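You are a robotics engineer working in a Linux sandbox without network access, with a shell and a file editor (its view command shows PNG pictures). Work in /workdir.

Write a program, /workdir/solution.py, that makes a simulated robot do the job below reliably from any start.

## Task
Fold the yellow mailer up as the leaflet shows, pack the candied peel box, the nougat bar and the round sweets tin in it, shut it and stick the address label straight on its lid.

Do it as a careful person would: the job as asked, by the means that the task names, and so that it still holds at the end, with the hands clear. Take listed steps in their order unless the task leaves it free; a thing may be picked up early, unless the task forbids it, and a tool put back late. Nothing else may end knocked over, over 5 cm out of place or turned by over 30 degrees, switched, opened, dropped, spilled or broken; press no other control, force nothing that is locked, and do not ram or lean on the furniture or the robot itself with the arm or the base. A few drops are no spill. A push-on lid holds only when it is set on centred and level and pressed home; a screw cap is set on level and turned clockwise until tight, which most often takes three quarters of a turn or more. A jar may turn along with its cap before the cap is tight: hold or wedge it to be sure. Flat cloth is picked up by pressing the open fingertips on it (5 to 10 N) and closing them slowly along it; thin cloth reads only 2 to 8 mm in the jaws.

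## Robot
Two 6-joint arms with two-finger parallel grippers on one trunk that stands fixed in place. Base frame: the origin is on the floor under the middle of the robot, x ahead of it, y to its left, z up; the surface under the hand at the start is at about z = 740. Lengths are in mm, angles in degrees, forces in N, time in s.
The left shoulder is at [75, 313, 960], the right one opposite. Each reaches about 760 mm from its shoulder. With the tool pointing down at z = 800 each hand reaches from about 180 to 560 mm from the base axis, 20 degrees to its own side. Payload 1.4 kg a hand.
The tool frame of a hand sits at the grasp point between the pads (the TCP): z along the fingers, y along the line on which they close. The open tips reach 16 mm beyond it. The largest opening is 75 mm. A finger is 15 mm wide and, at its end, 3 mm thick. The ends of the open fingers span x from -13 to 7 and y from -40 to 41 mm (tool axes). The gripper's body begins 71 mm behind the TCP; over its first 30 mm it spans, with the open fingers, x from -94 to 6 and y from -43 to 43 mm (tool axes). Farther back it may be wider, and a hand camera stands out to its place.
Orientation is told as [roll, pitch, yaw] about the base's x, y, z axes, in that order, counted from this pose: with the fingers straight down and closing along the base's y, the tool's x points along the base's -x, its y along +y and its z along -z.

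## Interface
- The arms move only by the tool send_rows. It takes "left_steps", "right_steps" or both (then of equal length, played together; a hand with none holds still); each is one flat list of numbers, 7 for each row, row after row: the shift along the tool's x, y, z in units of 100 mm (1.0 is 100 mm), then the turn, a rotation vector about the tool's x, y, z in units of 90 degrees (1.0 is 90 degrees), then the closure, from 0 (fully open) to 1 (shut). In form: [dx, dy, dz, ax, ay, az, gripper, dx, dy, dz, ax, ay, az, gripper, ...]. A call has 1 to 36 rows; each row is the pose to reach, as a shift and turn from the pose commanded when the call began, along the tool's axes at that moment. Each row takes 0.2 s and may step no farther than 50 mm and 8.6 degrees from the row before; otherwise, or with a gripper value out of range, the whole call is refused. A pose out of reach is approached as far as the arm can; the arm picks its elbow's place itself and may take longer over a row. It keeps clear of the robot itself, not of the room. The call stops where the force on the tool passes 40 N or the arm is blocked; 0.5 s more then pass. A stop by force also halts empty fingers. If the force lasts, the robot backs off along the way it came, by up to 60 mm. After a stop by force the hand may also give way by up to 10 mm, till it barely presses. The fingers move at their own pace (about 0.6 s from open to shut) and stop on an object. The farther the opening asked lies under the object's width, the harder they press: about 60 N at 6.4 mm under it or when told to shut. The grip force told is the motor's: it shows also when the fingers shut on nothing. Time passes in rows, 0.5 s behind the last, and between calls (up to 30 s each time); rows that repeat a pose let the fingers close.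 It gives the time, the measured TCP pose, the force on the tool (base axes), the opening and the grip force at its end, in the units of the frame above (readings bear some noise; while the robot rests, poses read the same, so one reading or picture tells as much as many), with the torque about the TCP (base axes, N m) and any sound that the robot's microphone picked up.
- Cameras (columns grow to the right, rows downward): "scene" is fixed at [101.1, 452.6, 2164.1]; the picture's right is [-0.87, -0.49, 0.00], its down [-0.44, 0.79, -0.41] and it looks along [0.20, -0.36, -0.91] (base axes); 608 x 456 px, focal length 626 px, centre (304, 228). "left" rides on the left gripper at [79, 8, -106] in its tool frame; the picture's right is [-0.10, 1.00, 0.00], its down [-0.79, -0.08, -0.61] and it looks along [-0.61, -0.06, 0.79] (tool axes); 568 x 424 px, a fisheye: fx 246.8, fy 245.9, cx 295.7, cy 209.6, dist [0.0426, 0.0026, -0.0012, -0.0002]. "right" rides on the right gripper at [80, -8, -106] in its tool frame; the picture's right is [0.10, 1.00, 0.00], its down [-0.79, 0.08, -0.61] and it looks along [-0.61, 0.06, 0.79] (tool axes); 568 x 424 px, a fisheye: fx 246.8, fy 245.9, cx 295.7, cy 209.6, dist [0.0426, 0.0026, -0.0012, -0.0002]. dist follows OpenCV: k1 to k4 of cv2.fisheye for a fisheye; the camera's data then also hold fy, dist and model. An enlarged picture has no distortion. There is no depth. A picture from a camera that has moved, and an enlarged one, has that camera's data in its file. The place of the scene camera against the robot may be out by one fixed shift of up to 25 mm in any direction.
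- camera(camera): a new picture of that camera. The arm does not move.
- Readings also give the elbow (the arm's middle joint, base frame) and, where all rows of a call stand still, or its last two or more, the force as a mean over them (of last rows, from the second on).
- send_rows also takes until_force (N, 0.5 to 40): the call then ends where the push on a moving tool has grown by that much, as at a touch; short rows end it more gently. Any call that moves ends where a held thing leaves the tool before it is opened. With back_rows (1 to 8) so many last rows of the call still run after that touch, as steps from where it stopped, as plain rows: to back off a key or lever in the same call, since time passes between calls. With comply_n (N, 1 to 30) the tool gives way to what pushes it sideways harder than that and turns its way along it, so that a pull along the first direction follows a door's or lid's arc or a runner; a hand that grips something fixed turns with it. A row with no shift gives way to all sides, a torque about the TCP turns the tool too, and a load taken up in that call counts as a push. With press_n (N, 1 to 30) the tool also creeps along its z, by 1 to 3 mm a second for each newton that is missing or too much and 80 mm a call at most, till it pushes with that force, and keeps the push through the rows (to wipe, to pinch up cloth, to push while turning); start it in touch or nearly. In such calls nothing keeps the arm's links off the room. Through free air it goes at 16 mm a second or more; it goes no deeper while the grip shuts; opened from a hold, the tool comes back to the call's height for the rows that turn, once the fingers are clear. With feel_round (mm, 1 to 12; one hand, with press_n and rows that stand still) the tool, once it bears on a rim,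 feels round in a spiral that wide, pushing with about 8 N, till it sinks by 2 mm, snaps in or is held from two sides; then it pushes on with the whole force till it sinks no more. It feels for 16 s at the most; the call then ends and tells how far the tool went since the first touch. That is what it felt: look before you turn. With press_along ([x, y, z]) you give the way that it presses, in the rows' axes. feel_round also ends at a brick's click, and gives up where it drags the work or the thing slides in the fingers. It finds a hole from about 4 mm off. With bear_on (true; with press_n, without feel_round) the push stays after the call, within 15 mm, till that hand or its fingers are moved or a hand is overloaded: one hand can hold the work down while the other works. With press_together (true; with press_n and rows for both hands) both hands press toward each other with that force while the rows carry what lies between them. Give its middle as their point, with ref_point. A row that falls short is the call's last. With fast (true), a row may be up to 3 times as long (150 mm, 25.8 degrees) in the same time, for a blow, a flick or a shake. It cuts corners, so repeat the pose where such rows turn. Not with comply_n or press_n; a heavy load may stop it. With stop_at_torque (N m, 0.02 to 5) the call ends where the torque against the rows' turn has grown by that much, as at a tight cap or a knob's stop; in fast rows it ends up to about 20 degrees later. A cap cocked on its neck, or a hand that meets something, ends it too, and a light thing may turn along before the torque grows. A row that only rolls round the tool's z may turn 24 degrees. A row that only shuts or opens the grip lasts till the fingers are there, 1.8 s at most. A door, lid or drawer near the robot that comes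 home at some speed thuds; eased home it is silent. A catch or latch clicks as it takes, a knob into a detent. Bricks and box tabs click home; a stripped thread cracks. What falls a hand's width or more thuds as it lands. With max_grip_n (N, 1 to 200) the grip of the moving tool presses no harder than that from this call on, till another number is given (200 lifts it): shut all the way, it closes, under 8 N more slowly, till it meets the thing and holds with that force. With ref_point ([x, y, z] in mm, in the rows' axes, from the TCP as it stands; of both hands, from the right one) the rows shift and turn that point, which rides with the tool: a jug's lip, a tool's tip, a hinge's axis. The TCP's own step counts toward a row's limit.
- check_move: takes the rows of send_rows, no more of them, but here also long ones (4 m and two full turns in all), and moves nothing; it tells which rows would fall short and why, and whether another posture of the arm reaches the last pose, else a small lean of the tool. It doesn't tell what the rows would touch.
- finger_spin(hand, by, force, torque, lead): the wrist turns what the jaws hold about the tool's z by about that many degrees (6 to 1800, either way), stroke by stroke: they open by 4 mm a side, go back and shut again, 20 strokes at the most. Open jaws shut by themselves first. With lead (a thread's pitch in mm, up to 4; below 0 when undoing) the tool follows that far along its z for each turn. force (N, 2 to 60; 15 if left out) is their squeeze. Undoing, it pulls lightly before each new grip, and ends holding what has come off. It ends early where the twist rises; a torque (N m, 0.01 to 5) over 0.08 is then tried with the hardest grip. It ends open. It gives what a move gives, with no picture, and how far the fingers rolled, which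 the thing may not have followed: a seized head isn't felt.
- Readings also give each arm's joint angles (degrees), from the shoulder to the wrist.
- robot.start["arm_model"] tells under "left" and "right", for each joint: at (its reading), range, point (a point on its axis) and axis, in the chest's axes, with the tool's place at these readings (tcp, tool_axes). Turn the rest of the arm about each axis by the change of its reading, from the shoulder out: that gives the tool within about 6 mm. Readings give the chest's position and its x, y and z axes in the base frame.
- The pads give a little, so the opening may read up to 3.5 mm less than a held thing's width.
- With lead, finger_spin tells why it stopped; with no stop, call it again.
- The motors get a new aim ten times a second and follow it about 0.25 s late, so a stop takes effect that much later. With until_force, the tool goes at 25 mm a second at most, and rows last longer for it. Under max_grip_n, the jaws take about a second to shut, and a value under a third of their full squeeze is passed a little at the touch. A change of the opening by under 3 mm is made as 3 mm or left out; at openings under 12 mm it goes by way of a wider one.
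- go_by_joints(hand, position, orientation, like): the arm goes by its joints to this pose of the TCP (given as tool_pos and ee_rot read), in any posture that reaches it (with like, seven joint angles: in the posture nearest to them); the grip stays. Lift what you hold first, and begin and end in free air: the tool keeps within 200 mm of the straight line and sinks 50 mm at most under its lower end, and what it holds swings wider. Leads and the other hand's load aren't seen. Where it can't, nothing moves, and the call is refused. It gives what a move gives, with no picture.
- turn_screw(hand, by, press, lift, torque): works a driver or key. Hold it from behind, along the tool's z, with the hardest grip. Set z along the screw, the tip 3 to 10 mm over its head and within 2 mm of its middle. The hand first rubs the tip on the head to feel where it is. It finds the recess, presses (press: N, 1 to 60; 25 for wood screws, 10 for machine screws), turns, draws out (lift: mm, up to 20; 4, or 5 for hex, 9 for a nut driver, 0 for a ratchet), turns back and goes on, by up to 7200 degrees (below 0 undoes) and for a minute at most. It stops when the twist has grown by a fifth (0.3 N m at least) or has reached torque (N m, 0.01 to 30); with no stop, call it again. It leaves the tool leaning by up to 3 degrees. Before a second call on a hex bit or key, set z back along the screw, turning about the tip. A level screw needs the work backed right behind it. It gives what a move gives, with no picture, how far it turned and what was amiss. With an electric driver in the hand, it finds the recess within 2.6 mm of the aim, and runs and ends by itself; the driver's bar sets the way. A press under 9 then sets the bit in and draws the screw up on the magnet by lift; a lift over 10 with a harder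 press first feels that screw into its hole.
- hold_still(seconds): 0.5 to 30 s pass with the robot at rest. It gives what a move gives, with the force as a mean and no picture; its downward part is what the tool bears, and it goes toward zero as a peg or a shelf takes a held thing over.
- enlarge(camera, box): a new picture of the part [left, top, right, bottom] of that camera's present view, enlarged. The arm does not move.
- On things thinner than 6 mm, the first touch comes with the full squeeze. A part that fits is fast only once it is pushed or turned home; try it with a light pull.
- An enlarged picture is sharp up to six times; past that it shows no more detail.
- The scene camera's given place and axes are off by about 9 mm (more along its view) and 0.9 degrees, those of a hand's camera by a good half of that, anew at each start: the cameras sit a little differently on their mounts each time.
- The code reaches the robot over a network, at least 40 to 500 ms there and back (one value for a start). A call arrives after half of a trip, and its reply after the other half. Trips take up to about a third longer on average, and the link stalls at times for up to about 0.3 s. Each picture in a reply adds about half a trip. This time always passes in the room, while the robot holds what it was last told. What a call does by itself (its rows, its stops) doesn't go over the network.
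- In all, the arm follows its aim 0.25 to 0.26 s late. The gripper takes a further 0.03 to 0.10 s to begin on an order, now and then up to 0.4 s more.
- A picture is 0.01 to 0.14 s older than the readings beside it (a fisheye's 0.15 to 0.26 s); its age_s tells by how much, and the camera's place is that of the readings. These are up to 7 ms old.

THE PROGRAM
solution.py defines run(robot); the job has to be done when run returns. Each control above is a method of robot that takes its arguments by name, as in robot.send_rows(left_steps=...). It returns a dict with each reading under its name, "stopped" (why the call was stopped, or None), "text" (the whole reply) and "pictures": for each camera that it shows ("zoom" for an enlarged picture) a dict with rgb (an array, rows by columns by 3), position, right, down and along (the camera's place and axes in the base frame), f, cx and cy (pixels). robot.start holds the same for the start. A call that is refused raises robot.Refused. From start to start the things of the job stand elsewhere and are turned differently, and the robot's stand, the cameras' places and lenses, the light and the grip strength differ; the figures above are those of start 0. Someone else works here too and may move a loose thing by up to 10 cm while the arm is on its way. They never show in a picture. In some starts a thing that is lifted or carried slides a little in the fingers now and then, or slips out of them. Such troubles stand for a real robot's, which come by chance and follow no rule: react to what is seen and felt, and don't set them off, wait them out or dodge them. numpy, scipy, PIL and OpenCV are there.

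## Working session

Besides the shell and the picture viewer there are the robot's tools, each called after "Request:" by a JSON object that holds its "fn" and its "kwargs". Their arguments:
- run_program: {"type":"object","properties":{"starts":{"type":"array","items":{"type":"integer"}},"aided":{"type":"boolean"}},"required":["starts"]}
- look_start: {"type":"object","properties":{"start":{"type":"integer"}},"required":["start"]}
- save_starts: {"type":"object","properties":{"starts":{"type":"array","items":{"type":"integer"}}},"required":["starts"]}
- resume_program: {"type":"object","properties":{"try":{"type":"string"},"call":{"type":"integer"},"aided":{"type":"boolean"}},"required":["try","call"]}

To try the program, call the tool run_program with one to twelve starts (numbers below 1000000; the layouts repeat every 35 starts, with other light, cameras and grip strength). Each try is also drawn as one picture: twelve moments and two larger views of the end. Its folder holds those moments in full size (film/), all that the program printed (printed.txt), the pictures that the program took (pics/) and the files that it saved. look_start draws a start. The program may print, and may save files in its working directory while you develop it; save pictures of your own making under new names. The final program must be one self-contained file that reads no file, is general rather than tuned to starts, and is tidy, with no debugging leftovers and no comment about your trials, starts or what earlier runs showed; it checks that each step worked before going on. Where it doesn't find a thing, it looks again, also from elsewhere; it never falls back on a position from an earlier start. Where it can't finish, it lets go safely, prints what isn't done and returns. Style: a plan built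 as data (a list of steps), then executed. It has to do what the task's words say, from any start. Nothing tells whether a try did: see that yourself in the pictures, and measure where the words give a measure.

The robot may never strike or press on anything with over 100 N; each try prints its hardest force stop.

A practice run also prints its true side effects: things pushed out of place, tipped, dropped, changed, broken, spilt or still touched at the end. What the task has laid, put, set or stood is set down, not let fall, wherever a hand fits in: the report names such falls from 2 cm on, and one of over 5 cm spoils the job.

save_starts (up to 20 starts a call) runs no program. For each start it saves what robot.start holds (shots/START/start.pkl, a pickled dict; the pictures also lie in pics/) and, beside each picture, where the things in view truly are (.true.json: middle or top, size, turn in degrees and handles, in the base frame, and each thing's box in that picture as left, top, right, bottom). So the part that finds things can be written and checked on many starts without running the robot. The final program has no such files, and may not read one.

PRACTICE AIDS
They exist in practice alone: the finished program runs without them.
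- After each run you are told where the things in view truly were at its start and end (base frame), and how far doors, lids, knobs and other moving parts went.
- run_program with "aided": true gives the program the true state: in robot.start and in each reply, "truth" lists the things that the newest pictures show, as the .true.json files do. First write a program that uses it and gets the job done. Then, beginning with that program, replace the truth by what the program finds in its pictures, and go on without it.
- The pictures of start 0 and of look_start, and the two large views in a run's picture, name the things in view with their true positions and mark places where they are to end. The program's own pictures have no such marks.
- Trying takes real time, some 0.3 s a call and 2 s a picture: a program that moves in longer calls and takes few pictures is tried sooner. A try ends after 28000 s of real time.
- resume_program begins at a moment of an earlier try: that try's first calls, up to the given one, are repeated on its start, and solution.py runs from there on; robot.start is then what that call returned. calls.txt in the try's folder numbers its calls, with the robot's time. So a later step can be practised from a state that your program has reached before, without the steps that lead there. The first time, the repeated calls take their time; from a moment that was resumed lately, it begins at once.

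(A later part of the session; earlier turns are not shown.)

View /workdir/runs/002_start0/pics/001_zoom.png

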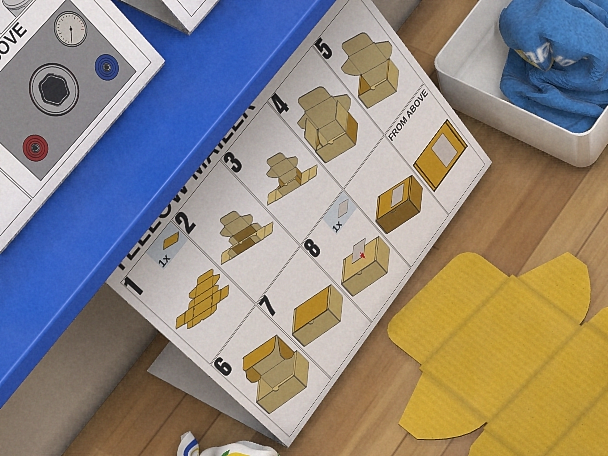

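View /workdir/runs/002_start0/pics/006_zoom.png

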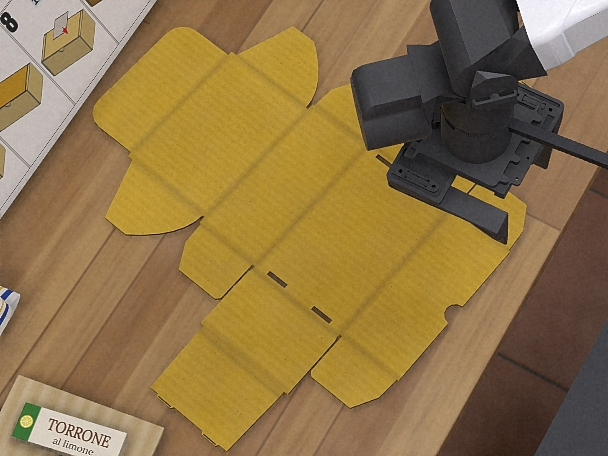

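View /workdir/runs/002_start0/pics/007_zoom.png

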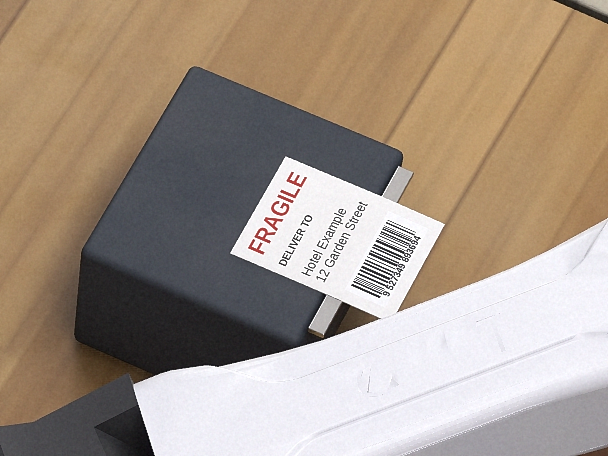

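View /workdir/runs/002_start0/film.png

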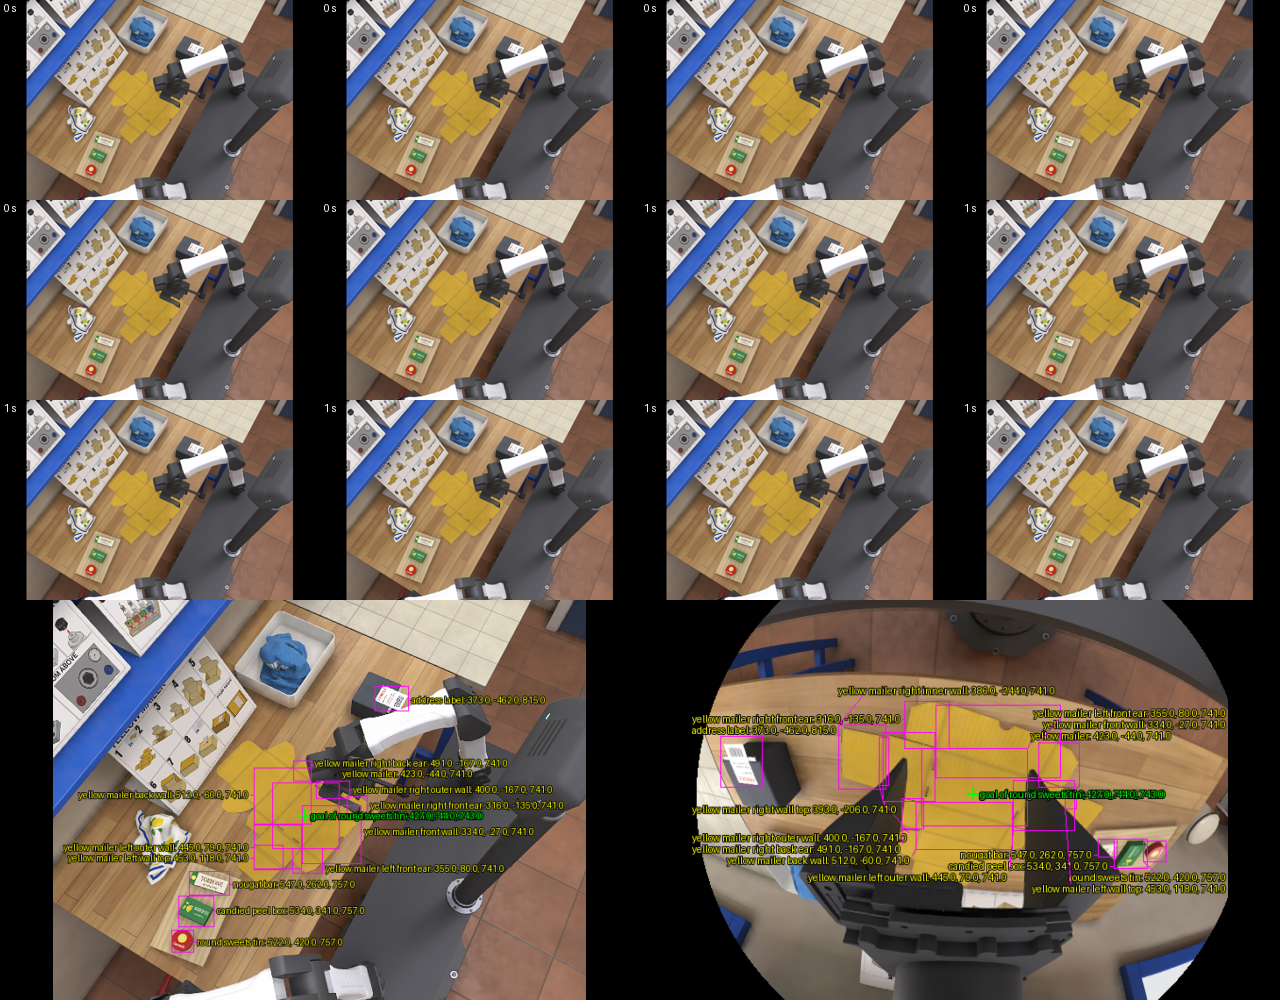

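```bash
cd /workdir; cat > solution.py <<'EOF'
def run(robot):
    for cy in range(70,250,40):
        for cx in range(60,220,50):
            robot.enlarge(camera='scene', box=[cx,cy-10,cx+80,cy+50])
EOF
python3 - <<'EOF'
import pickle, numpy as np, json, cv2
ims=[]
for s in range(20):
    d=pickle.load(open(f'shots/{s}/start.pkl','rb'))
    ims.append(d['pictures']['scene']['rgb'])
    T={}
    for c in ('scene','right','left'):
        for t in json.load(open(f'shots/{s}/pics/000_{c}.true.json'))['things']: T[t['name']]=t
    print(s, d['left_tool_pos'], d['right_tool_pos'], d['chest position'], d['pictures']['scene']['position'], ims[-1].shape)
    for n,t in T.items():
        if 'size' in t: print('    ',n,t.get('centre',t.get('top')),t['size'],t['yaw'],t.get('foot_top_z'))
for k in range(2):
    rows=[np.hstack([cv2.resize(i,(608,456)) for i in ims[k*9+r*3:k*9+r*3+3]]) for r in range(3)]
    cv2.imwrite(f'pics/starts{k}.png',np.vstack(rows)[:,:,::-1])
EOF
```

```text
0 [294.3, 556.7, 956.6] [266.7, -63.3, 955.2] [0.2, 0.0, 960.0] [ 101.1  452.6 2164.1] (456, 608, 3)
     yellow mailer [423.0, -44.0, 741.0] [176.0, 108.0, 3.0] -100.0 [740.0, 743.0]
     candied peel box [534.0, 341.0, 757.0] [76.0, 50.0, 17.0] -175.0 [749.0, 766.0]
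     yellow mailer inside [427.0, -44.0, 743.0] [132.0, 81.0] -100.0 None
     nougat bar [547.0, 262.0, 757.0] [100.0, 34.0, 17.0] -168.0 [749.0, 766.0]
     round sweets tin [522.0, 420.0, 757.0] [53.0, 53.0, 17.0] -171.0 [749.0, 766.0]
     address label [373.0, -462.0, 815.0] [60.0, 80.0, 0.0] -88.0 [814.0, 816.0]
1 [306.9, 248.1, 1025.9] [318.1, -93.4, 956.3] [0.1, -0.1, 960.1] [ 244.8  -58.5 1829.3] (456, 608, 3)
     yellow mailer [364.0, -58.0, 741.0] [176.0, 108.0, 3.0] -70.0 [740.0, 743.0]
     candied peel box [401.0, 362.0, 757.0] [76.0, 50.0, 17.0] -128.0 [749.0, 766.0]
     yellow mailer inside [368.0, -56.0, 743.0] [132.0, 81.0] -70.0 None
     nougat bar [467.0, 317.0, 757.0] [100.0, 34.0, 17.0] -121.0 [749.0, 766.0]
     round sweets tin [335.0, 407.0, 757.0] [53.0, 53.0, 17.0] -124.0 [749.0, 766.0]
     address label [409.0, -397.0, 815.0] [60.0, 80.0, 0.0] -105.0 [814.0, 816.0]
2 [302.6, 543.7, 958.1] [316.8, -93.9, 955.5] [-0.0, -0.0, 960.0] [ 107.5  454.8 2151.5] (456, 608, 3)
     yellow mailer [426.0, -100.0, 741.0] [176.0, 108.0, 3.0] -74.0 [740.0, 743.0]
     candied peel box [516.0, 342.0, 757.0] [76.0, 50.0, 17.0] -22.0 [749.0, 766.0]
     yellow mailer inside [430.0, -99.0, 743.0] [132.0, 81.0] -74.0 None
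     nougat bar [540.0, 419.0, 757.0] [100.0, 34.0, 17.0] -15.0 [749.0, 766.0]
     round sweets tin [492.0, 266.0, 757.0] [53.0, 53.0, 17.0] -18.0 [749.0, 766.0]
     address label [364.0, -429.0, 815.0] [60.0, 80.0, 0.0] -81.0 [814.0, 816.0]
3 [331.3, 270.1, 980.6] [287.0, -421.8, 952.4] [0.0, -0.0, 959.8] [ 218.  -167.8 1753.2] (456, 608, 3)
     yellow mailer [444.0, -46.0, 741.0] [176.0, 108.0, 3.0] -58.0 [740.0, 743.0]
     candied peel box [415.0, 360.0, 757.0] [76.0, 50.0, 17.0] 104.0 [749.0, 766.0]
     yellow mailer inside [448.0, -44.0, 743.0] [132.0, 81.0] -58.0 None
     nougat bar [339.0, 335.0, 757.0] [100.0, 34.0, 17.0] 111.0 [749.0, 766.0]
     round sweets tin [491.0, 385.0, 757.0] [53.0, 53.0, 17.0] 108.0 [749.0, 766.0]
     address label [469.0, -386.0, 815.0] [60.0, 80.0, 0.0] -90.0 [814.0, 816.0]
     order board [415.0, 360.0, 744.0] [150.0, 240.0, 9.0] 108.0 [740.0, 749.0]
     label feeder [512.0, -386.0, 777.0] [120.0, 118.0, 75.0] -90.0 [740.0, 815.0]
4 [157.1, 534.0, 982.6] [270.2, 4.5, 956.4] [-0.2, -0.1, 960.2] [ 179.6  117.1 1832.2] (456, 608, 3)
     yellow mailer [312.0, 138.0, 741.0] [176.0, 108.0, 3.0] -106.0 [740.0, 743.0]
     candied peel box [298.0, 523.0, 757.0] [76.0, 50.0, 17.0] -96.0 [749.0, 766.0]
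     yellow mailer inside [316.0, 137.0, 743.0] [132.0, 81.0] -106.0 None
     nougat bar [378.0, 520.0, 757.0] [100.0, 34.0, 17.0] -89.0 [749.0, 766.0]
     round sweets tin [218.0, 526.0, 757.0] [53.0, 53.0, 17.0] -92.0 [749.0, 766.0]
     address label [332.0, -235.0, 815.0] [60.0, 80.0, 0.0] -85.0 [814.0, 816.0]
     order board [298.0, 523.0, 744.0] [150.0, 240.0, 9.0] -92.0 [740.0, 749.0]
     label feeder [375.0, -231.0, 777.0] [120.0, 118.0, 75.0] -85.0 [740.0, 815.0]
5 [347.3, 286.6, 985.7] [270.1, -29.4, 988.9] [0.2, 0.1, 959.9] [  41.2  135.  2153.8] (456, 608, 3)
     yellow mailer [391.0, 70.0, 741.0] [176.0, 108.0, 3.0] -109.0 [740.0, 743.0]
     candied peel box [471.0, 428.0, 757.0] [76.0, 50.0, 17.0] -23.0 [749.0, 766.0]
     yellow mailer inside [395.0, 68.0, 743.0] [132.0, 81.0] -109.0 None
     nougat bar [496.0, 504.0, 757.0] [100.0, 34.0, 17.0] -16.0 [749.0, 766.0]
     round sweets tin [446.0, 352.0, 757.0] [53.0, 53.0, 17.0] -19.0 [749.0, 766.0]
     address label [383.0, -334.0, 815.0] [60.0, 80.0, 0.0] -84.0 [814.0, 816.0]
6 [371.0, 267.1, 955.6] [268.9, -40.2, 955.6] [-0.0, -0.0, 960.1] [ 100.2  -15.8 1745.1] (456, 608, 3)
     yellow mailer [356.0, 56.0, 741.0] [176.0, 108.0, 3.0] -71.0 [740.0, 743.0]
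     candied peel box [445.0, 373.0, 757.0] [76.0, 50.0, 17.0] 95.0 [749.0, 766.0]
     yellow mailer inside [360.0, 57.0, 743.0] [132.0, 81.0] -71.0 None
     nougat bar [366.0, 359.0, 757.0] [100.0, 34.0, 17.0] 102.0 [749.0, 766.0]
     round sweets tin [524.0, 386.0, 757.0] [53.0, 53.0, 17.0] 99.0 [749.0, 766.0]
     address label [416.0, -367.0, 815.0] [60.0, 80.0, 0.0] -83.0 [814.0, 816.0]
     order board [445.0, 373.0, 744.0] [150.0, 240.0, 9.0] 99.0 [740.0, 749.0]
7 [237.1, 491.2, 1000.3] [283.0, -429.3, 989.9] [-0.1, 0.2, 960.2] [ 2.5590e+02 -5.0000e-01  1.8309e+03] (456, 608, 3)
     yellow mailer [415.0, -40.0, 741.0] [176.0, 108.0, 3.0] -110.0 [740.0, 743.0]
     candied peel box [424.0, 333.0, 757.0] [76.0, 50.0, 17.0] -99.0 [749.0, 766.0]
     yellow mailer inside [419.0, -41.0, 743.0] [132.0, 81.0] -110.0 None
     nougat bar [504.0, 326.0, 757.0] [100.0, 34.0, 17.0] -92.0 [749.0, 766.0]
     round sweets tin [344.0, 341.0, 757.0] [53.0, 53.0, 17.0] -95.0 [749.0, 766.0]
     address label [446.0, -431.0, 815.0] [60.0, 80.0, 0.0] -78.0 [814.0, 816.0]
     label feeder [488.0, -422.0, 777.0] [120.0, 118.0, 75.0] -78.0 [740.0, 815.0]
     order board [424.0, 333.0, 744.0] [150.0, 240.0, 9.0] -95.0 [740.0, 749.0]
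8 [284.6, 564.1, 956.8] [288.5, -426.2, 988.3] [-0.0, 0.2, 959.9] [  13.6  311.9 2138. ] (456, 608, 3)
     yellow mailer [415.0, -6.0, 741.0] [176.0, 108.0, 3.0] -105.0 [740.0, 743.0]
     candied peel box [537.0, 341.0, 757.0] [76.0, 50.0, 17.0] -136.0 [749.0, 766.0]
     yellow mailer inside [419.0, -7.0, 743.0] [132.0, 81.0] -105.0 None
     nougat bar [596.0, 287.0, 757.0] [100.0, 34.0, 17.0] -129.0 [749.0, 766.0]
     round sweets tin [478.0, 395.0, 757.0] [53.0, 53.0, 17.0] -132.0 [749.0, 766.0]
     address label [448.0, -449.0, 815.0] [60.0, 80.0, 0.0] -55.0 [814.0, 816.0]
     label feeder [483.0, -425.0, 777.0] [120.0, 118.0, 75.0] -55.0 [740.0, 815.0]
     order board [537.0, 341.0, 744.0] [150.0, 240.0, 9.0] -132.0 [740.0, 749.0]
9 [194.0, 517.4, 978.6] [303.4, -386.3, 953.1] [-0.0, -0.0, 960.0] [ 229.  -178.1 1782.4] (456, 608, 3)
     yellow mailer [435.0, 34.0, 741.0] [176.0, 108.0, 3.0] -83.0 [740.0, 743.0]
     candied peel box [438.0, 418.0, 757.0] [76.0, 50.0, 17.0] -110.0 [749.0, 766.0]
     yellow mailer inside [439.0, 34.0, 743.0] [132.0, 81.0] -83.0 None
     nougat bar [515.0, 396.0, 757.0] [100.0, 34.0, 17.0] -103.0 [749.0, 766.0]
     round sweets tin [361.0, 440.0, 757.0] [53.0, 53.0, 17.0] -106.0 [749.0, 766.0]
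     address label [381.0, -294.0, 815.0] [60.0, 80.0, 0.0] -79.0 [814.0, 816.0]
     label feeder [423.0, -286.0, 777.0] [120.0, 118.0, 75.0] -79.0 [740.0, 815.0]
     order board [438.0, 418.0, 744.0] [150.0, 240.0, 9.0] -106.0 [740.0, 749.0]
10 [278.7, 182.3, 1009.6] [311.3, -118.5, 994.7] [-0.2, 0.1, 959.8] [ 182.9  159.8 1825.4] (456, 608, 3)
     yellow mailer [404.0, -48.0, 741.0] [176.0, 108.0, 3.0] -58.0 [740.0, 743.0]
     candied peel box [423.0, 312.0, 757.0] [76.0, 50.0, 17.0] -164.0 [749.0, 766.0]
     yellow mailer inside [408.0, -46.0, 743.0] [132.0, 81.0] -58.0 None
     nougat bar [449.0, 236.0, 757.0] [100.0, 34.0, 17.0] -157.0 [749.0, 766.0]
     round sweets tin [396.0, 387.0, 757.0] [53.0, 53.0, 17.0] -160.0 [749.0, 766.0]
     address label [345.0, -496.0, 815.0] [60.0, 80.0, 0.0] -62.0 [814.0, 816.0]
11 [163.0, 531.1, 980.8] [268.8, 35.2, 957.0] [-0.2, 0.1, 960.0] [ 226.5  374.3 1794.3] (456, 608, 3)
     yellow mailer [340.0, 60.0, 741.0] [176.0, 108.0, 3.0] -68.0 [740.0, 743.0]
     candied peel box [425.0, 488.0, 757.0] [76.0, 50.0, 17.0] 107.0 [749.0, 766.0]
     yellow mailer inside [344.0, 61.0, 743.0] [132.0, 81.0] -68.0 None
     nougat bar [350.0, 459.0, 757.0] [100.0, 34.0, 17.0] 114.0 [749.0, 766.0]
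     round sweets tin [500.0, 516.0, 757.0] [53.0, 53.0, 17.0] 111.0 [749.0, 766.0]
     address label [335.0, -306.0, 815.0] [60.0, 80.0, 0.0] -115.0 [814.0, 816.0]
12 [321.2, 230.3, 985.5] [263.6, -59.2, 955.4] [-0.0, -0.1, 960.0] [ 207.7  257.8 1798.8] (456, 608, 3)
     yellow mailer [369.0, -47.0, 741.0] [176.0, 108.0, 3.0] -120.0 [740.0, 743.0]
     candied peel box [438.0, 334.0, 757.0] [76.0, 50.0, 17.0] 175.0 [749.0, 766.0]
     yellow mailer inside [372.0, -49.0, 743.0] [132.0, 81.0] -120.0 None
     nougat bar [436.0, 254.0, 757.0] [100.0, 34.0, 17.0] -178.0 [749.0, 766.0]
     round sweets tin [440.0, 414.0, 757.0] [53.0, 53.0, 17.0] 179.0 [749.0, 766.0]
     address label [327.0, -414.0, 815.0] [60.0, 80.0, 0.0] -68.0 [814.0, 816.0]
     order board [438.0, 334.0, 744.0] [150.0, 240.0, 9.0] 179.0 [740.0, 749.0]
13 [204.2, 621.0, 955.8] [312.9, -362.4, 950.0] [0.0, 0.2, 960.0] [ 167.1  267.3 1828.4] (456, 608, 3)
     yellow mailer [372.0, 76.0, 741.0] [176.0, 108.0, 3.0] -75.0 [740.0, 743.0]
     candied peel box [433.0, 459.0, 757.0] [76.0, 50.0, 17.0] -62.0 [749.0, 766.0]
     yellow mailer inside [376.0, 77.0, 743.0] [132.0, 81.0] -75.0 None
     nougat bar [501.0, 502.0, 757.0] [100.0, 34.0, 17.0] -55.0 [749.0, 766.0]
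     round sweets tin [365.0, 417.0, 757.0] [53.0, 53.0, 17.0] -58.0 [749.0, 766.0]
     address label [346.0, -302.0, 815.0] [60.0, 80.0, 0.0] -90.0 [814.0, 816.0]
     label feeder [389.0, -302.0, 777.0] [120.0, 118.0, 75.0] -90.0 [740.0, 815.0]
     order board [433.0, 459.0, 744.0] [150.0, 240.0, 9.0] -58.0 [740.0, 749.0]
     t-shirt basket [688.0, -310.0, 775.0] [275.0, 215.0, 70.0] -90.0 [740.0, 810.0]
14 [297.4, 554.1, 956.4] [309.7, -119.6, 985.7] [-0.1, -0.1, 960.1] [ 276.5  103.4 1871.6] (456, 608, 3)
     yellow mailer [435.0, -54.0, 741.0] [176.0, 108.0, 3.0] -87.0 [740.0, 743.0]
     candied peel box [536.0, 330.0, 757.0] [76.0, 50.0, 17.0] -19.0 [749.0, 766.0]
     yellow mailer inside [439.0, -54.0, 743.0] [132.0, 81.0] -87.0 None
     nougat bar [556.0, 408.0, 757.0] [100.0, 34.0, 17.0] -12.0 [749.0, 766.0]
     round sweets tin [516.0, 253.0, 757.0] [53.0, 53.0, 17.0] -15.0 [749.0, 766.0]
     address label [438.0, -421.0, 815.0] [60.0, 80.0, 0.0] -90.0 [814.0, 816.0]
15 [306.3, 251.3, 997.2] [265.4, -66.1, 986.0] [0.2, -0.2, 960.0] [  39.8  137.6 2139.5] (456, 608, 3)
     yellow mailer [365.0, 0.0, 741.0] [176.0, 108.0, 3.0] -78.0 [740.0, 743.0]
     candied peel box [430.0, 344.0, 757.0] [76.0, 50.0, 17.0] 8.0 [749.0, 766.0]
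     yellow mailer inside [369.0, 1.0, 743.0] [132.0, 81.0] -78.0 None
     nougat bar [414.0, 422.0, 757.0] [100.0, 34.0, 17.0] 15.0 [749.0, 766.0]
     round sweets tin [446.0, 266.0, 757.0] [53.0, 53.0, 17.0] 12.0 [749.0, 766.0]
     address label [343.0, -397.0, 815.0] [60.0, 80.0, 0.0] -119.0 [814.0, 816.0]
     order board [430.0, 344.0, 744.0] [150.0, 240.0, 9.0] 12.0 [740.0, 749.0]
16 [365.6, 298.0, 955.6] [269.3, -39.5, 985.5] [0.0, 0.2, 960.1] [ 180.    61.8 1841.2] (456, 608, 3)
     yellow mailer [357.0, 28.0, 741.0] [176.0, 108.0, 3.0] -124.0 [740.0, 743.0]
     candied peel box [391.0, 392.0, 757.0] [76.0, 50.0, 17.0] -80.0 [749.0, 766.0]
     yellow mailer inside [361.0, 25.0, 743.0] [132.0, 81.0] -124.0 None
     nougat bar [469.0, 412.0, 757.0] [100.0, 34.0, 17.0] -73.0 [749.0, 766.0]
     round sweets tin [314.0, 373.0, 757.0] [53.0, 53.0, 17.0] -76.0 [749.0, 766.0]
     address label [276.0, -376.0, 815.0] [60.0, 80.0, 0.0] -100.0 [814.0, 816.0]
     order board [391.0, 392.0, 744.0] [150.0, 240.0, 9.0] -76.0 [740.0, 749.0]
17 [318.0, 237.2, 954.4] [268.7, -20.1, 955.9] [0.1, 0.1, 960.1] [  64.2  243.5 2121.1] (456, 608, 3)
     yellow mailer [339.0, 13.0, 741.0] [176.0, 108.0, 3.0] -68.0 [740.0, 743.0]
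     candied peel box [352.0, 367.0, 757.0] [76.0, 50.0, 17.0] -109.0 [749.0, 766.0]
     yellow mailer inside [343.0, 14.0, 743.0] [132.0, 81.0] -68.0 None
     nougat bar [430.0, 346.0, 757.0] [100.0, 34.0, 17.0] -102.0 [749.0, 766.0]
     round sweets tin [275.0, 388.0, 757.0] [53.0, 53.0, 17.0] -105.0 [749.0, 766.0]
     address label [287.0, -336.0, 815.0] [60.0, 80.0, 0.0] -120.0 [814.0, 816.0]
     order board [352.0, 367.0, 744.0] [150.0, 240.0, 9.0] -105.0 [740.0, 749.0]
18 [301.5, 256.8, 994.1] [294.6, -405.8, 952.4] [0.1, 0.0, 960.0] [ 186.2  -75.1 1809.5] (456, 608, 3)
     yellow mailer [387.0, -3.0, 741.0] [176.0, 108.0, 3.0] -113.0 [740.0, 743.0]
     candied peel box [334.0, 364.0, 757.0] [76.0, 50.0, 17.0] 102.0 [749.0, 766.0]
     yellow mailer inside [390.0, -5.0, 743.0] [132.0, 81.0] -113.0 None
     nougat bar [257.0, 342.0, 757.0] [100.0, 34.0, 17.0] 109.0 [749.0, 766.0]
     round sweets tin [411.0, 386.0, 757.0] [53.0, 53.0, 17.0] 106.0 [749.0, 766.0]
     address label [371.0, -424.0, 815.0] [60.0, 80.0, 0.0] -82.0 [814.0, 816.0]
     label feeder [413.0, -418.0, 777.0] [120.0, 118.0, 75.0] -82.0 [740.0, 815.0]
     order board [334.0, 364.0, 744.0] [150.0, 240.0, 9.0] 106.0 [740.0, 749.0]
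19 [308.1, 247.4, 1009.9] [303.2, -388.8, 984.0] [0.1, 0.1, 960.1] [ 125.   257.4 1734.9] (456, 608, 3)
     yellow mailer [382.0, -4.0, 741.0] [176.0, 108.0, 3.0] -62.0 [740.0, 743.0]
     candied peel box [371.0, 425.0, 757.0] [76.0, 50.0, 17.0] 115.0 [749.0, 766.0]
     yellow mailer inside [386.0, -3.0, 743.0] [132.0, 81.0] -62.0 None
     nougat bar [301.0, 386.0, 757.0] [100.0, 34.0, 17.0] 122.0 [749.0, 766.0]
     round sweets tin [441.0, 464.0, 757.0] [53.0, 53.0, 17.0] 119.0 [749.0, 766.0]
     address label [437.0, -338.0, 815.0] [60.0, 80.0, 0.0] -95.0 [814.0, 816.0]
     label feeder [480.0, -342.0, 777.0] [120.0, 118.0, 75.0] -95.0 [740.0, 815.0]
     order board [371.0, 425.0, 744.0] [150.0, 240.0, 9.0] 119.0 [740.0, 749.0]
```

Request:
{"fn": "run_program", "kwargs": {"starts": [0]}}

```text
start 0: the program ran to its end; ended at 2 s after 20 calls; force stops 0; side effects: none; picture: runs/003_start0/film.png
truly, at the start (base frame, mm): yellow mailer middle [423.0, -44.0, 741.0], turned -100.0 degrees; candied peel box middle [534.0, 341.0, 757.0], turned -175.0 degrees; yellow mailer inside top [427.0, -44.0, 743.0], turned -100.0 degrees; nougat bar middle [547.0, 262.0, 757.0], turned -168.0 degrees; round sweets tin middle [522.0, 420.0, 757.0], turned -171.0 degrees; address label middle [373.0, -462.0, 815.0], turned -88.0 degrees; yellow mailer front wall middle [334.0, -27.0, 741.0], turned to 0.0 degrees (shut 90.0, open 0.0); yellow mailer right front ear middle [316.0, -135.0, 741.0], turned to -0.0 degrees (shut 90.0, open 0.0); yellow mailer right outer wall middle [400.0, -167.0, 741.0], turned to -0.0 degrees (shut 90.0, open 0.0); yellow mailer left front ear middle [355.0, 80.0, 741.0], turned to -0.0 degrees (shut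 90.0, open 0.0); yellow mailer right wall top middle [393.0, -206.0, 741.0], turned to 0.0 degrees (shut 90.0, open 0.0); yellow mailer right inner wall middle [386.0, -244.0, 741.0], turned to 0.0 degrees (shut 90.0, open 0.0); yellow mailer left outer wall middle [445.0, 79.0, 741.0], turned to -0.0 degrees (shut 90.0, open 0.0); yellow mailer right back ear middle [491.0, -167.0, 741.0], turned to 0.0 degrees (shut 90.0, open 0.0); yellow mailer back wall middle [512.0, -60.0, 741.0], turned to -0.0 degrees (shut 90.0, open 0.0); yellow mailer left wall top middle [453.0, 118.0, 741.0], turned to 0.0 degrees (shut 90.0, open 0.0)
truly, at the end (base frame, mm): yellow mailer middle [423.0, -44.0, 741.0], turned -100.0 degrees; candied peel box middle [534.0, 341.0, 757.0], turned -175.0 degrees; yellow mailer inside top [427.0, -44.0, 743.0], turned -100.0 degrees; nougat bar middle [547.0, 262.0, 757.0], turned -168.0 degrees; round sweets tin middle [522.0, 420.0, 757.0], turned -171.0 degrees; address label middle [373.0, -462.0, 815.0], turned -88.0 degrees; yellow mailer front wall middle [334.0, -27.0, 741.0], turned to 0.0 degrees (shut 90.0, open 0.0); yellow mailer right front ear middle [316.0, -135.0, 741.0], turned to -0.0 degrees (shut 90.0, open 0.0); yellow mailer right outer wall middle [400.0, -167.0, 741.0], turned to -0.0 degrees (shut 90.0, open 0.0); yellow mailer left front ear middle [355.0, 80.0, 741.0], turned to -0.0 degrees (shut 90.0, open 0.0); yellow mailer right wall top middle [393.0, -206.0, 741.0], turned to 0.0 degrees (shut 90.0, open 0.0); yellow mailer right inner wall middle [386.0, -244.0, 741.0], turned to 0.0 degrees (shut 90.0, open 0.0); yellow mailer left outer wall middle [445.0, 79.0, 741.0], turned to -0.0 degrees (shut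 90.0, open 0.0); yellow mailer right back ear middle [491.0, -167.0, 741.0], turned to 0.0 degrees (shut 90.0, open 0.0); yellow mailer back wall middle [512.0, -60.0, 741.0], turned to -0.0 degrees (shut 90.0, open 0.0); yellow mailer left wall top middle [453.0, 118.0, 741.0], turned to 0.0 degrees (shut 90.0, open 0.0)
truly, parts that move: yellow mailer front wall turns from 90 (shut) to 0 (open) degrees: 0 at the start, 0 to 0 on the way, 0 at the end; yellow mailer right front ear turns from 90 (shut) to 0 (open) degrees: -0 at the start, -0 to -0 on the way, -0 at the end; yellow mailer right outer wall turns from 90 (shut) to 0 (open) degrees: -0 at the start, -0 to -0 on the way, -0 at the end; yellow mailer left front ear turns from 90 (shut) to 0 (open) degrees: -0 at the start, -0 to -0 on the way, -0 at the end; yellow mailer right wall top turns from 90 (shut) to 0 (open) degrees: 0 at the start, 0 to 0 on the way, 0 at the end; yellow mailer right inner wall turns from 90 (shut) to 0 (open) degrees: 0 at the start, 0 to 0 on the way, 0 at the end; yellow mailer left outer wall turns from 90 (shut) to 0 (open) degrees: -0 at the start, -0 to -0 on the way, -0 at the end; yellow mailer right back ear turns from 90 (shut) to 0 (open) degrees: 0 at the start, 0 to 0 on the way, 0 at the end
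```

```bash
cd /workdir; cat > /tmp/leaf.py <<'EOF'
import json, numpy as np, cv2, glob
S=5.7
W,H=int(300*S),int(260*S)
acc=np.zeros((H,W,3));n=np.zeros((H,W,1))
for f in sorted(glob.glob('runs/003_start0/pics/*_zoom.png')):
    j=json.load(open(f[:-4]+'.json')); im=cv2.imread(f)
    k=626.4*S/j['f']
    # u0=(u-cx)*626.4/f+304
    M=np.array([[k,0,(304-40)*S-j['cx']*k],[0,k,(228-40)*S-j['cy']*k]])
    acc+=cv2.warpAffine(im,M,(W,H),flags=cv2.INTER_AREA); n[...,0]+=cv2.warpAffine(np.ones(im.shape[:2],np.float32),M,(W,H))
im=(acc/np.maximum(n,1e-3)).astype(np.uint8)
cv2.imwrite('pics/leaf_m.png',im)
# corners in zoom1 coordinates
def z(u,v): return [((u-655.1)*626.4/1428.2+304-40)*S,((v-405.8)*626.4/1428.2+228-40)*S]
src=np.float32([z(100,272),z(365,-20),z(493,164),z(288,446)])
dst=np.float32([[0,0],[1700,0],[1700,1200],[0,1200]])
cv2.imwrite('pics/leaf.png',cv2.warpPerspective(im,cv2.getPerspectiveTransform(src,dst),(1700,1200),flags=cv2.INTER_CUBIC))
EOF
python3 /tmp/leaf.py
```

```text
(no output)
```

View /workdir/pics/leaf.png

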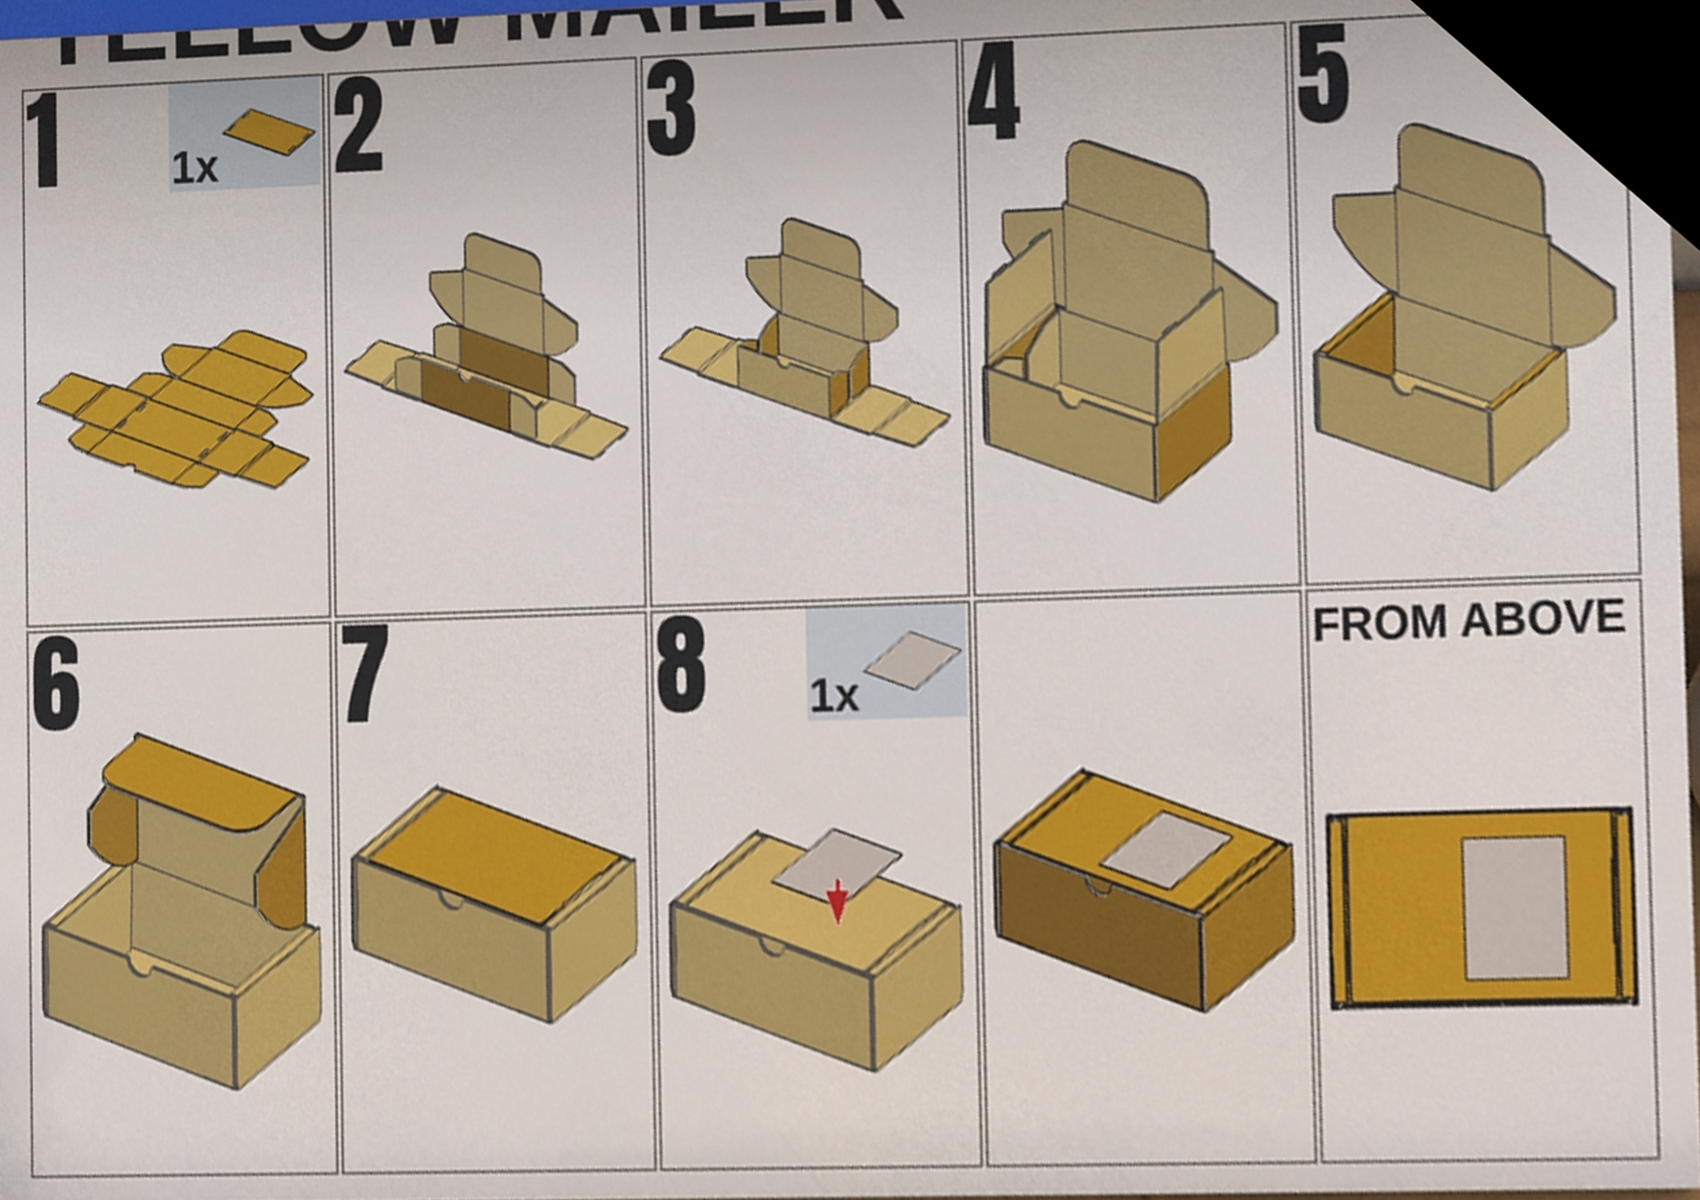

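View /workdir/pics/starts0.png

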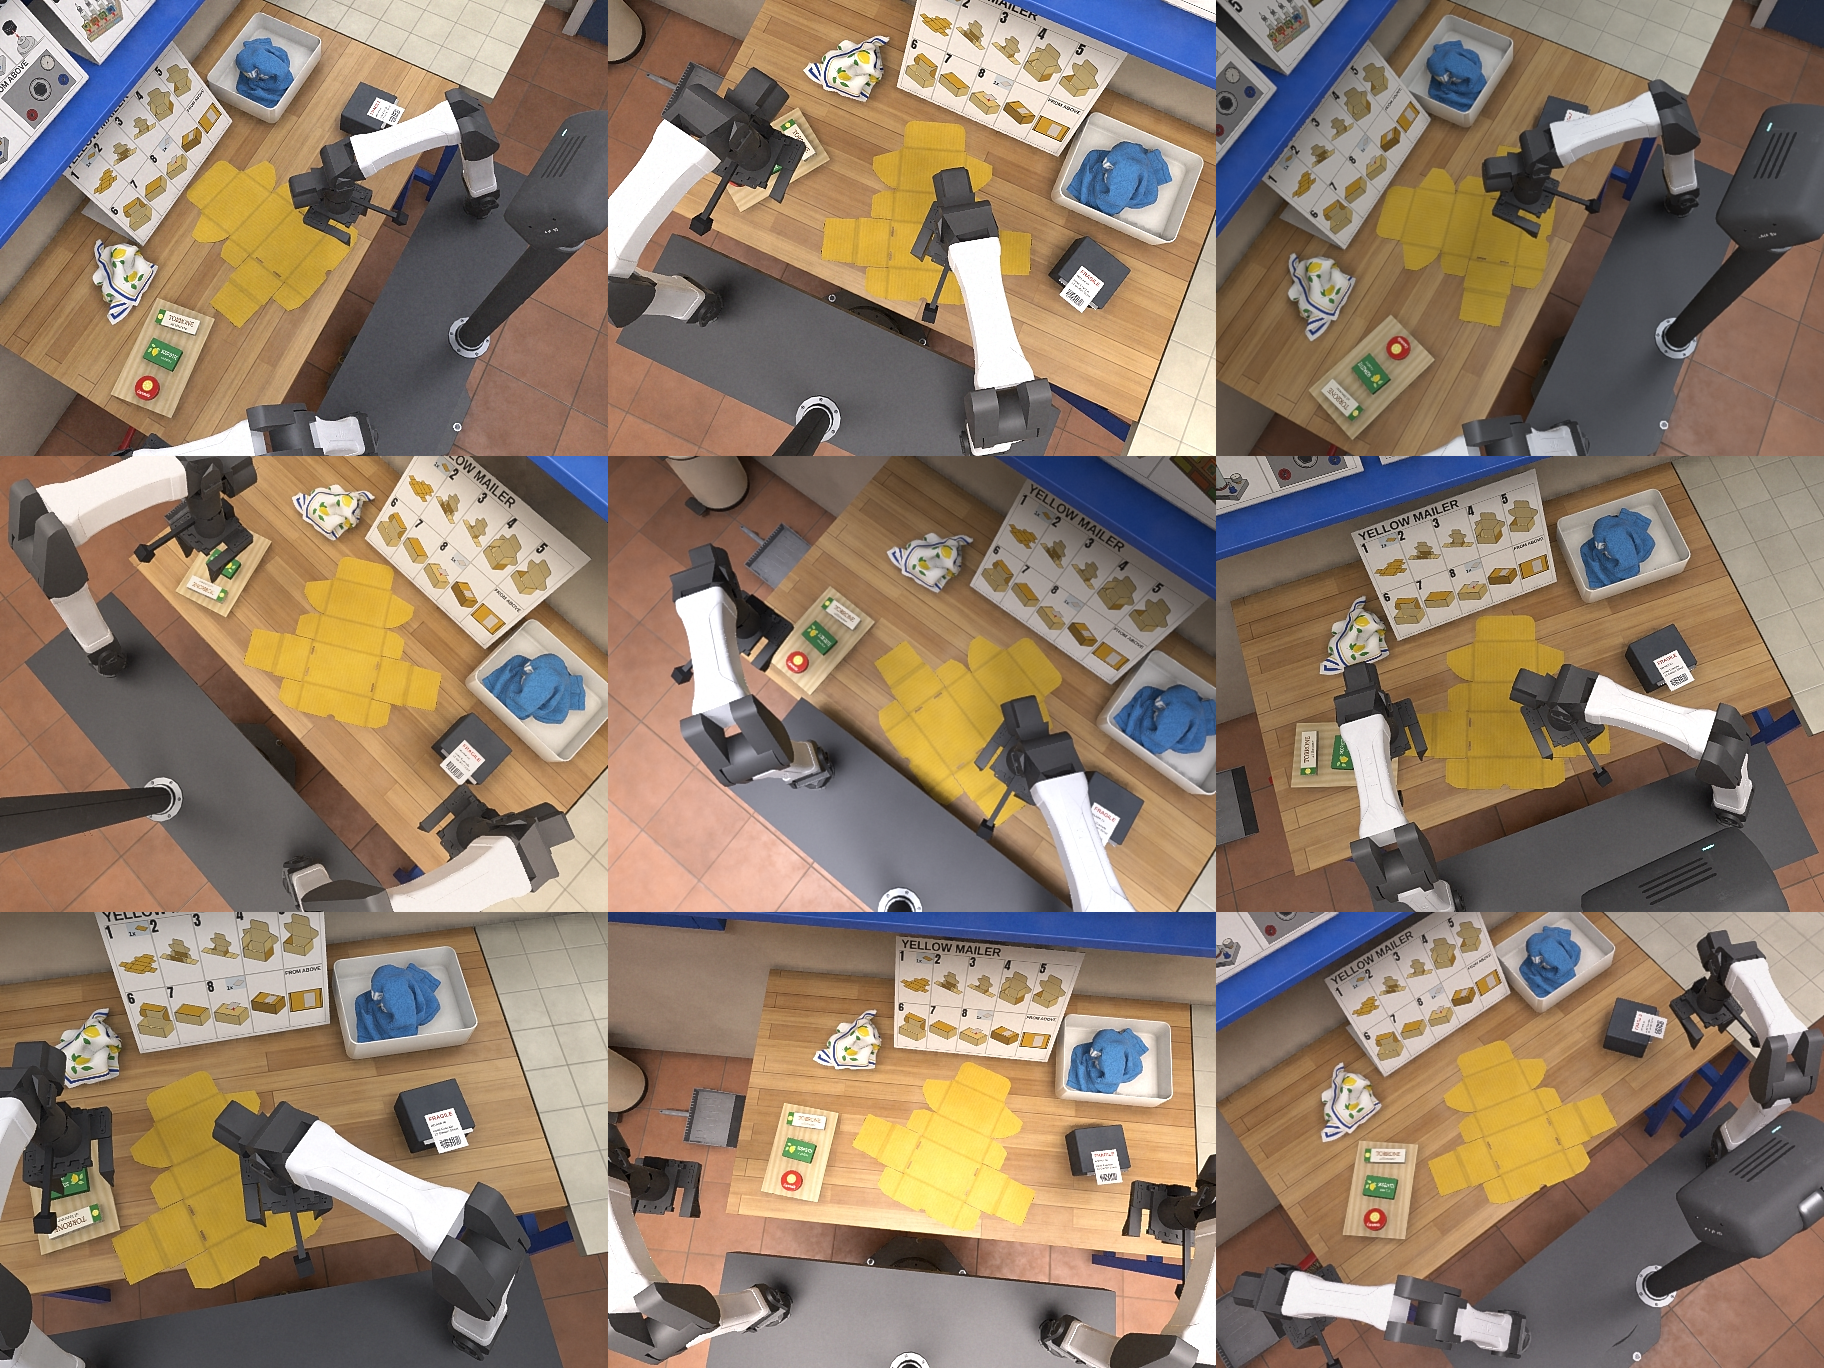

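```bash
mkdir -p /workdir/dev && cd /workdir && cat > dev/base.py <<'EOF'
import numpy as np, cv2, time, pickle
from scipy.spatial.transform import Rotation as Rot
DOWN = np.diag([-1., 1., -1.])
def rpy2R(rpy): return Rot.from_euler('xyz', rpy, degrees=True).as_matrix() @ DOWN
def R2rpy(R): return Rot.from_matrix(R @ DOWN).as_euler('xyz', degrees=True)
class Bot:
    def __init__(s, robot):
        s.r = robot; s.last = robot.start
        s.cmd = {h: s.pose(h) for h in ('left', 'right')}
        s.grip = {'left': 0., 'right': 0.}
    def pose(s, h): return np.array(s.last[h+'_tool_pos']), rpy2R(s.last[h+'_ee_rot'])
    def go(s, step=30, ang=7, **kw):
        tg = {h: kw.pop(h) for h in ('left', 'right') if h in kw}
        n = 1
        for h, (p, R, g) in tg.items():
            p0, R0 = s.cmd[h]
            n = max(n, int(np.ceil(np.linalg.norm(p-p0)/step)), int(np.ceil(np.degrees(Rot.from_matrix(R0.T@R).magnitude())/ang)))
        args = {}
        for h, (p, R, g) in tg.items():
            p0, R0 = s.cmd[h]
            d = R0.T@(np.array(p)-p0)/100; w = Rot.from_matrix(R0.T@R).as_rotvec(degrees=True)/90
            args[h+'_steps'] = [float(x) for k in range(1, n+1) for x in (*(d*k/n), *(w*k/n), g)]
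            s.cmd[h] = (np.array(p, float), R)
        s.last = s.r.send_rows(**args, **kw)
        return s.last
EOF
cat dev/base.py > solution.py; cat >> solution.py <<'EOF'
import os
def run(robot):
    print(os.getcwd(), os.listdir('.'), os.path.exists('/workdir/dev/base.py'))
    b = Bot(robot)
    t=time.time()
    r = b.go(left=(np.array([200,520,1000]), rpy2R([0,0,0]), 0), right=(np.array([200,-520,1000]), rpy2R([0,0,0]), 1))
    print(r['text'], r.keys(), r.get('pictures',{}).keys(), time.time()-t)
    t=time.time()
    r = robot.camera(camera='scene'); print(r['text'], r.keys(), time.time()-t)
    pickle.dump(r, open('scene.pkl','wb'))
    t=time.time()
    r = robot.hold_still(seconds=10); print(r['text'], r.keys(), time.time()-t)
    P=r0=robot.start['pictures']['scene']
    m=[t for t in robot.start['truth'] if t['name']=='yellow mailer'][0]
    a=np.radians(m['yaw']); U=np.array([np.cos(a),np.sin(a),0]); V=np.array([-np.sin(a),np.cos(a),0])
    for u in (-180,-60,60,180):
        for v in (-80,30,140,250):
            X=np.array(m['centre'])+u*U+v*V-P['position']
            x=P['f']*(X@P['right'])/(X@P['along'])+P['cx']; y=P['f']*(X@P['down'])/(X@P['along'])+P['cy']
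            t=time.time()
            r=robot.enlarge(camera='scene', box=[int(x-50),int(y-38),int(x+50),int(y+38)])
    print(r['text'],time.time()-t)
    r = b.go(right=(np.array([300,-100,900]), rpy2R([0,0,0]), 1)); print(r['text'])
    robot.camera(camera='right')
    r = b.go(right=(np.array([300,-100,900]), rpy2R([0,0,0]), 0)); print(r['text'])
    robot.camera(camera='right')
    r=robot.check_move(right_steps=[0,0,1,0,0,0,0, -5,0,1,0,0,0,0]); print(r)
EOF
```

```text
(no output)
```

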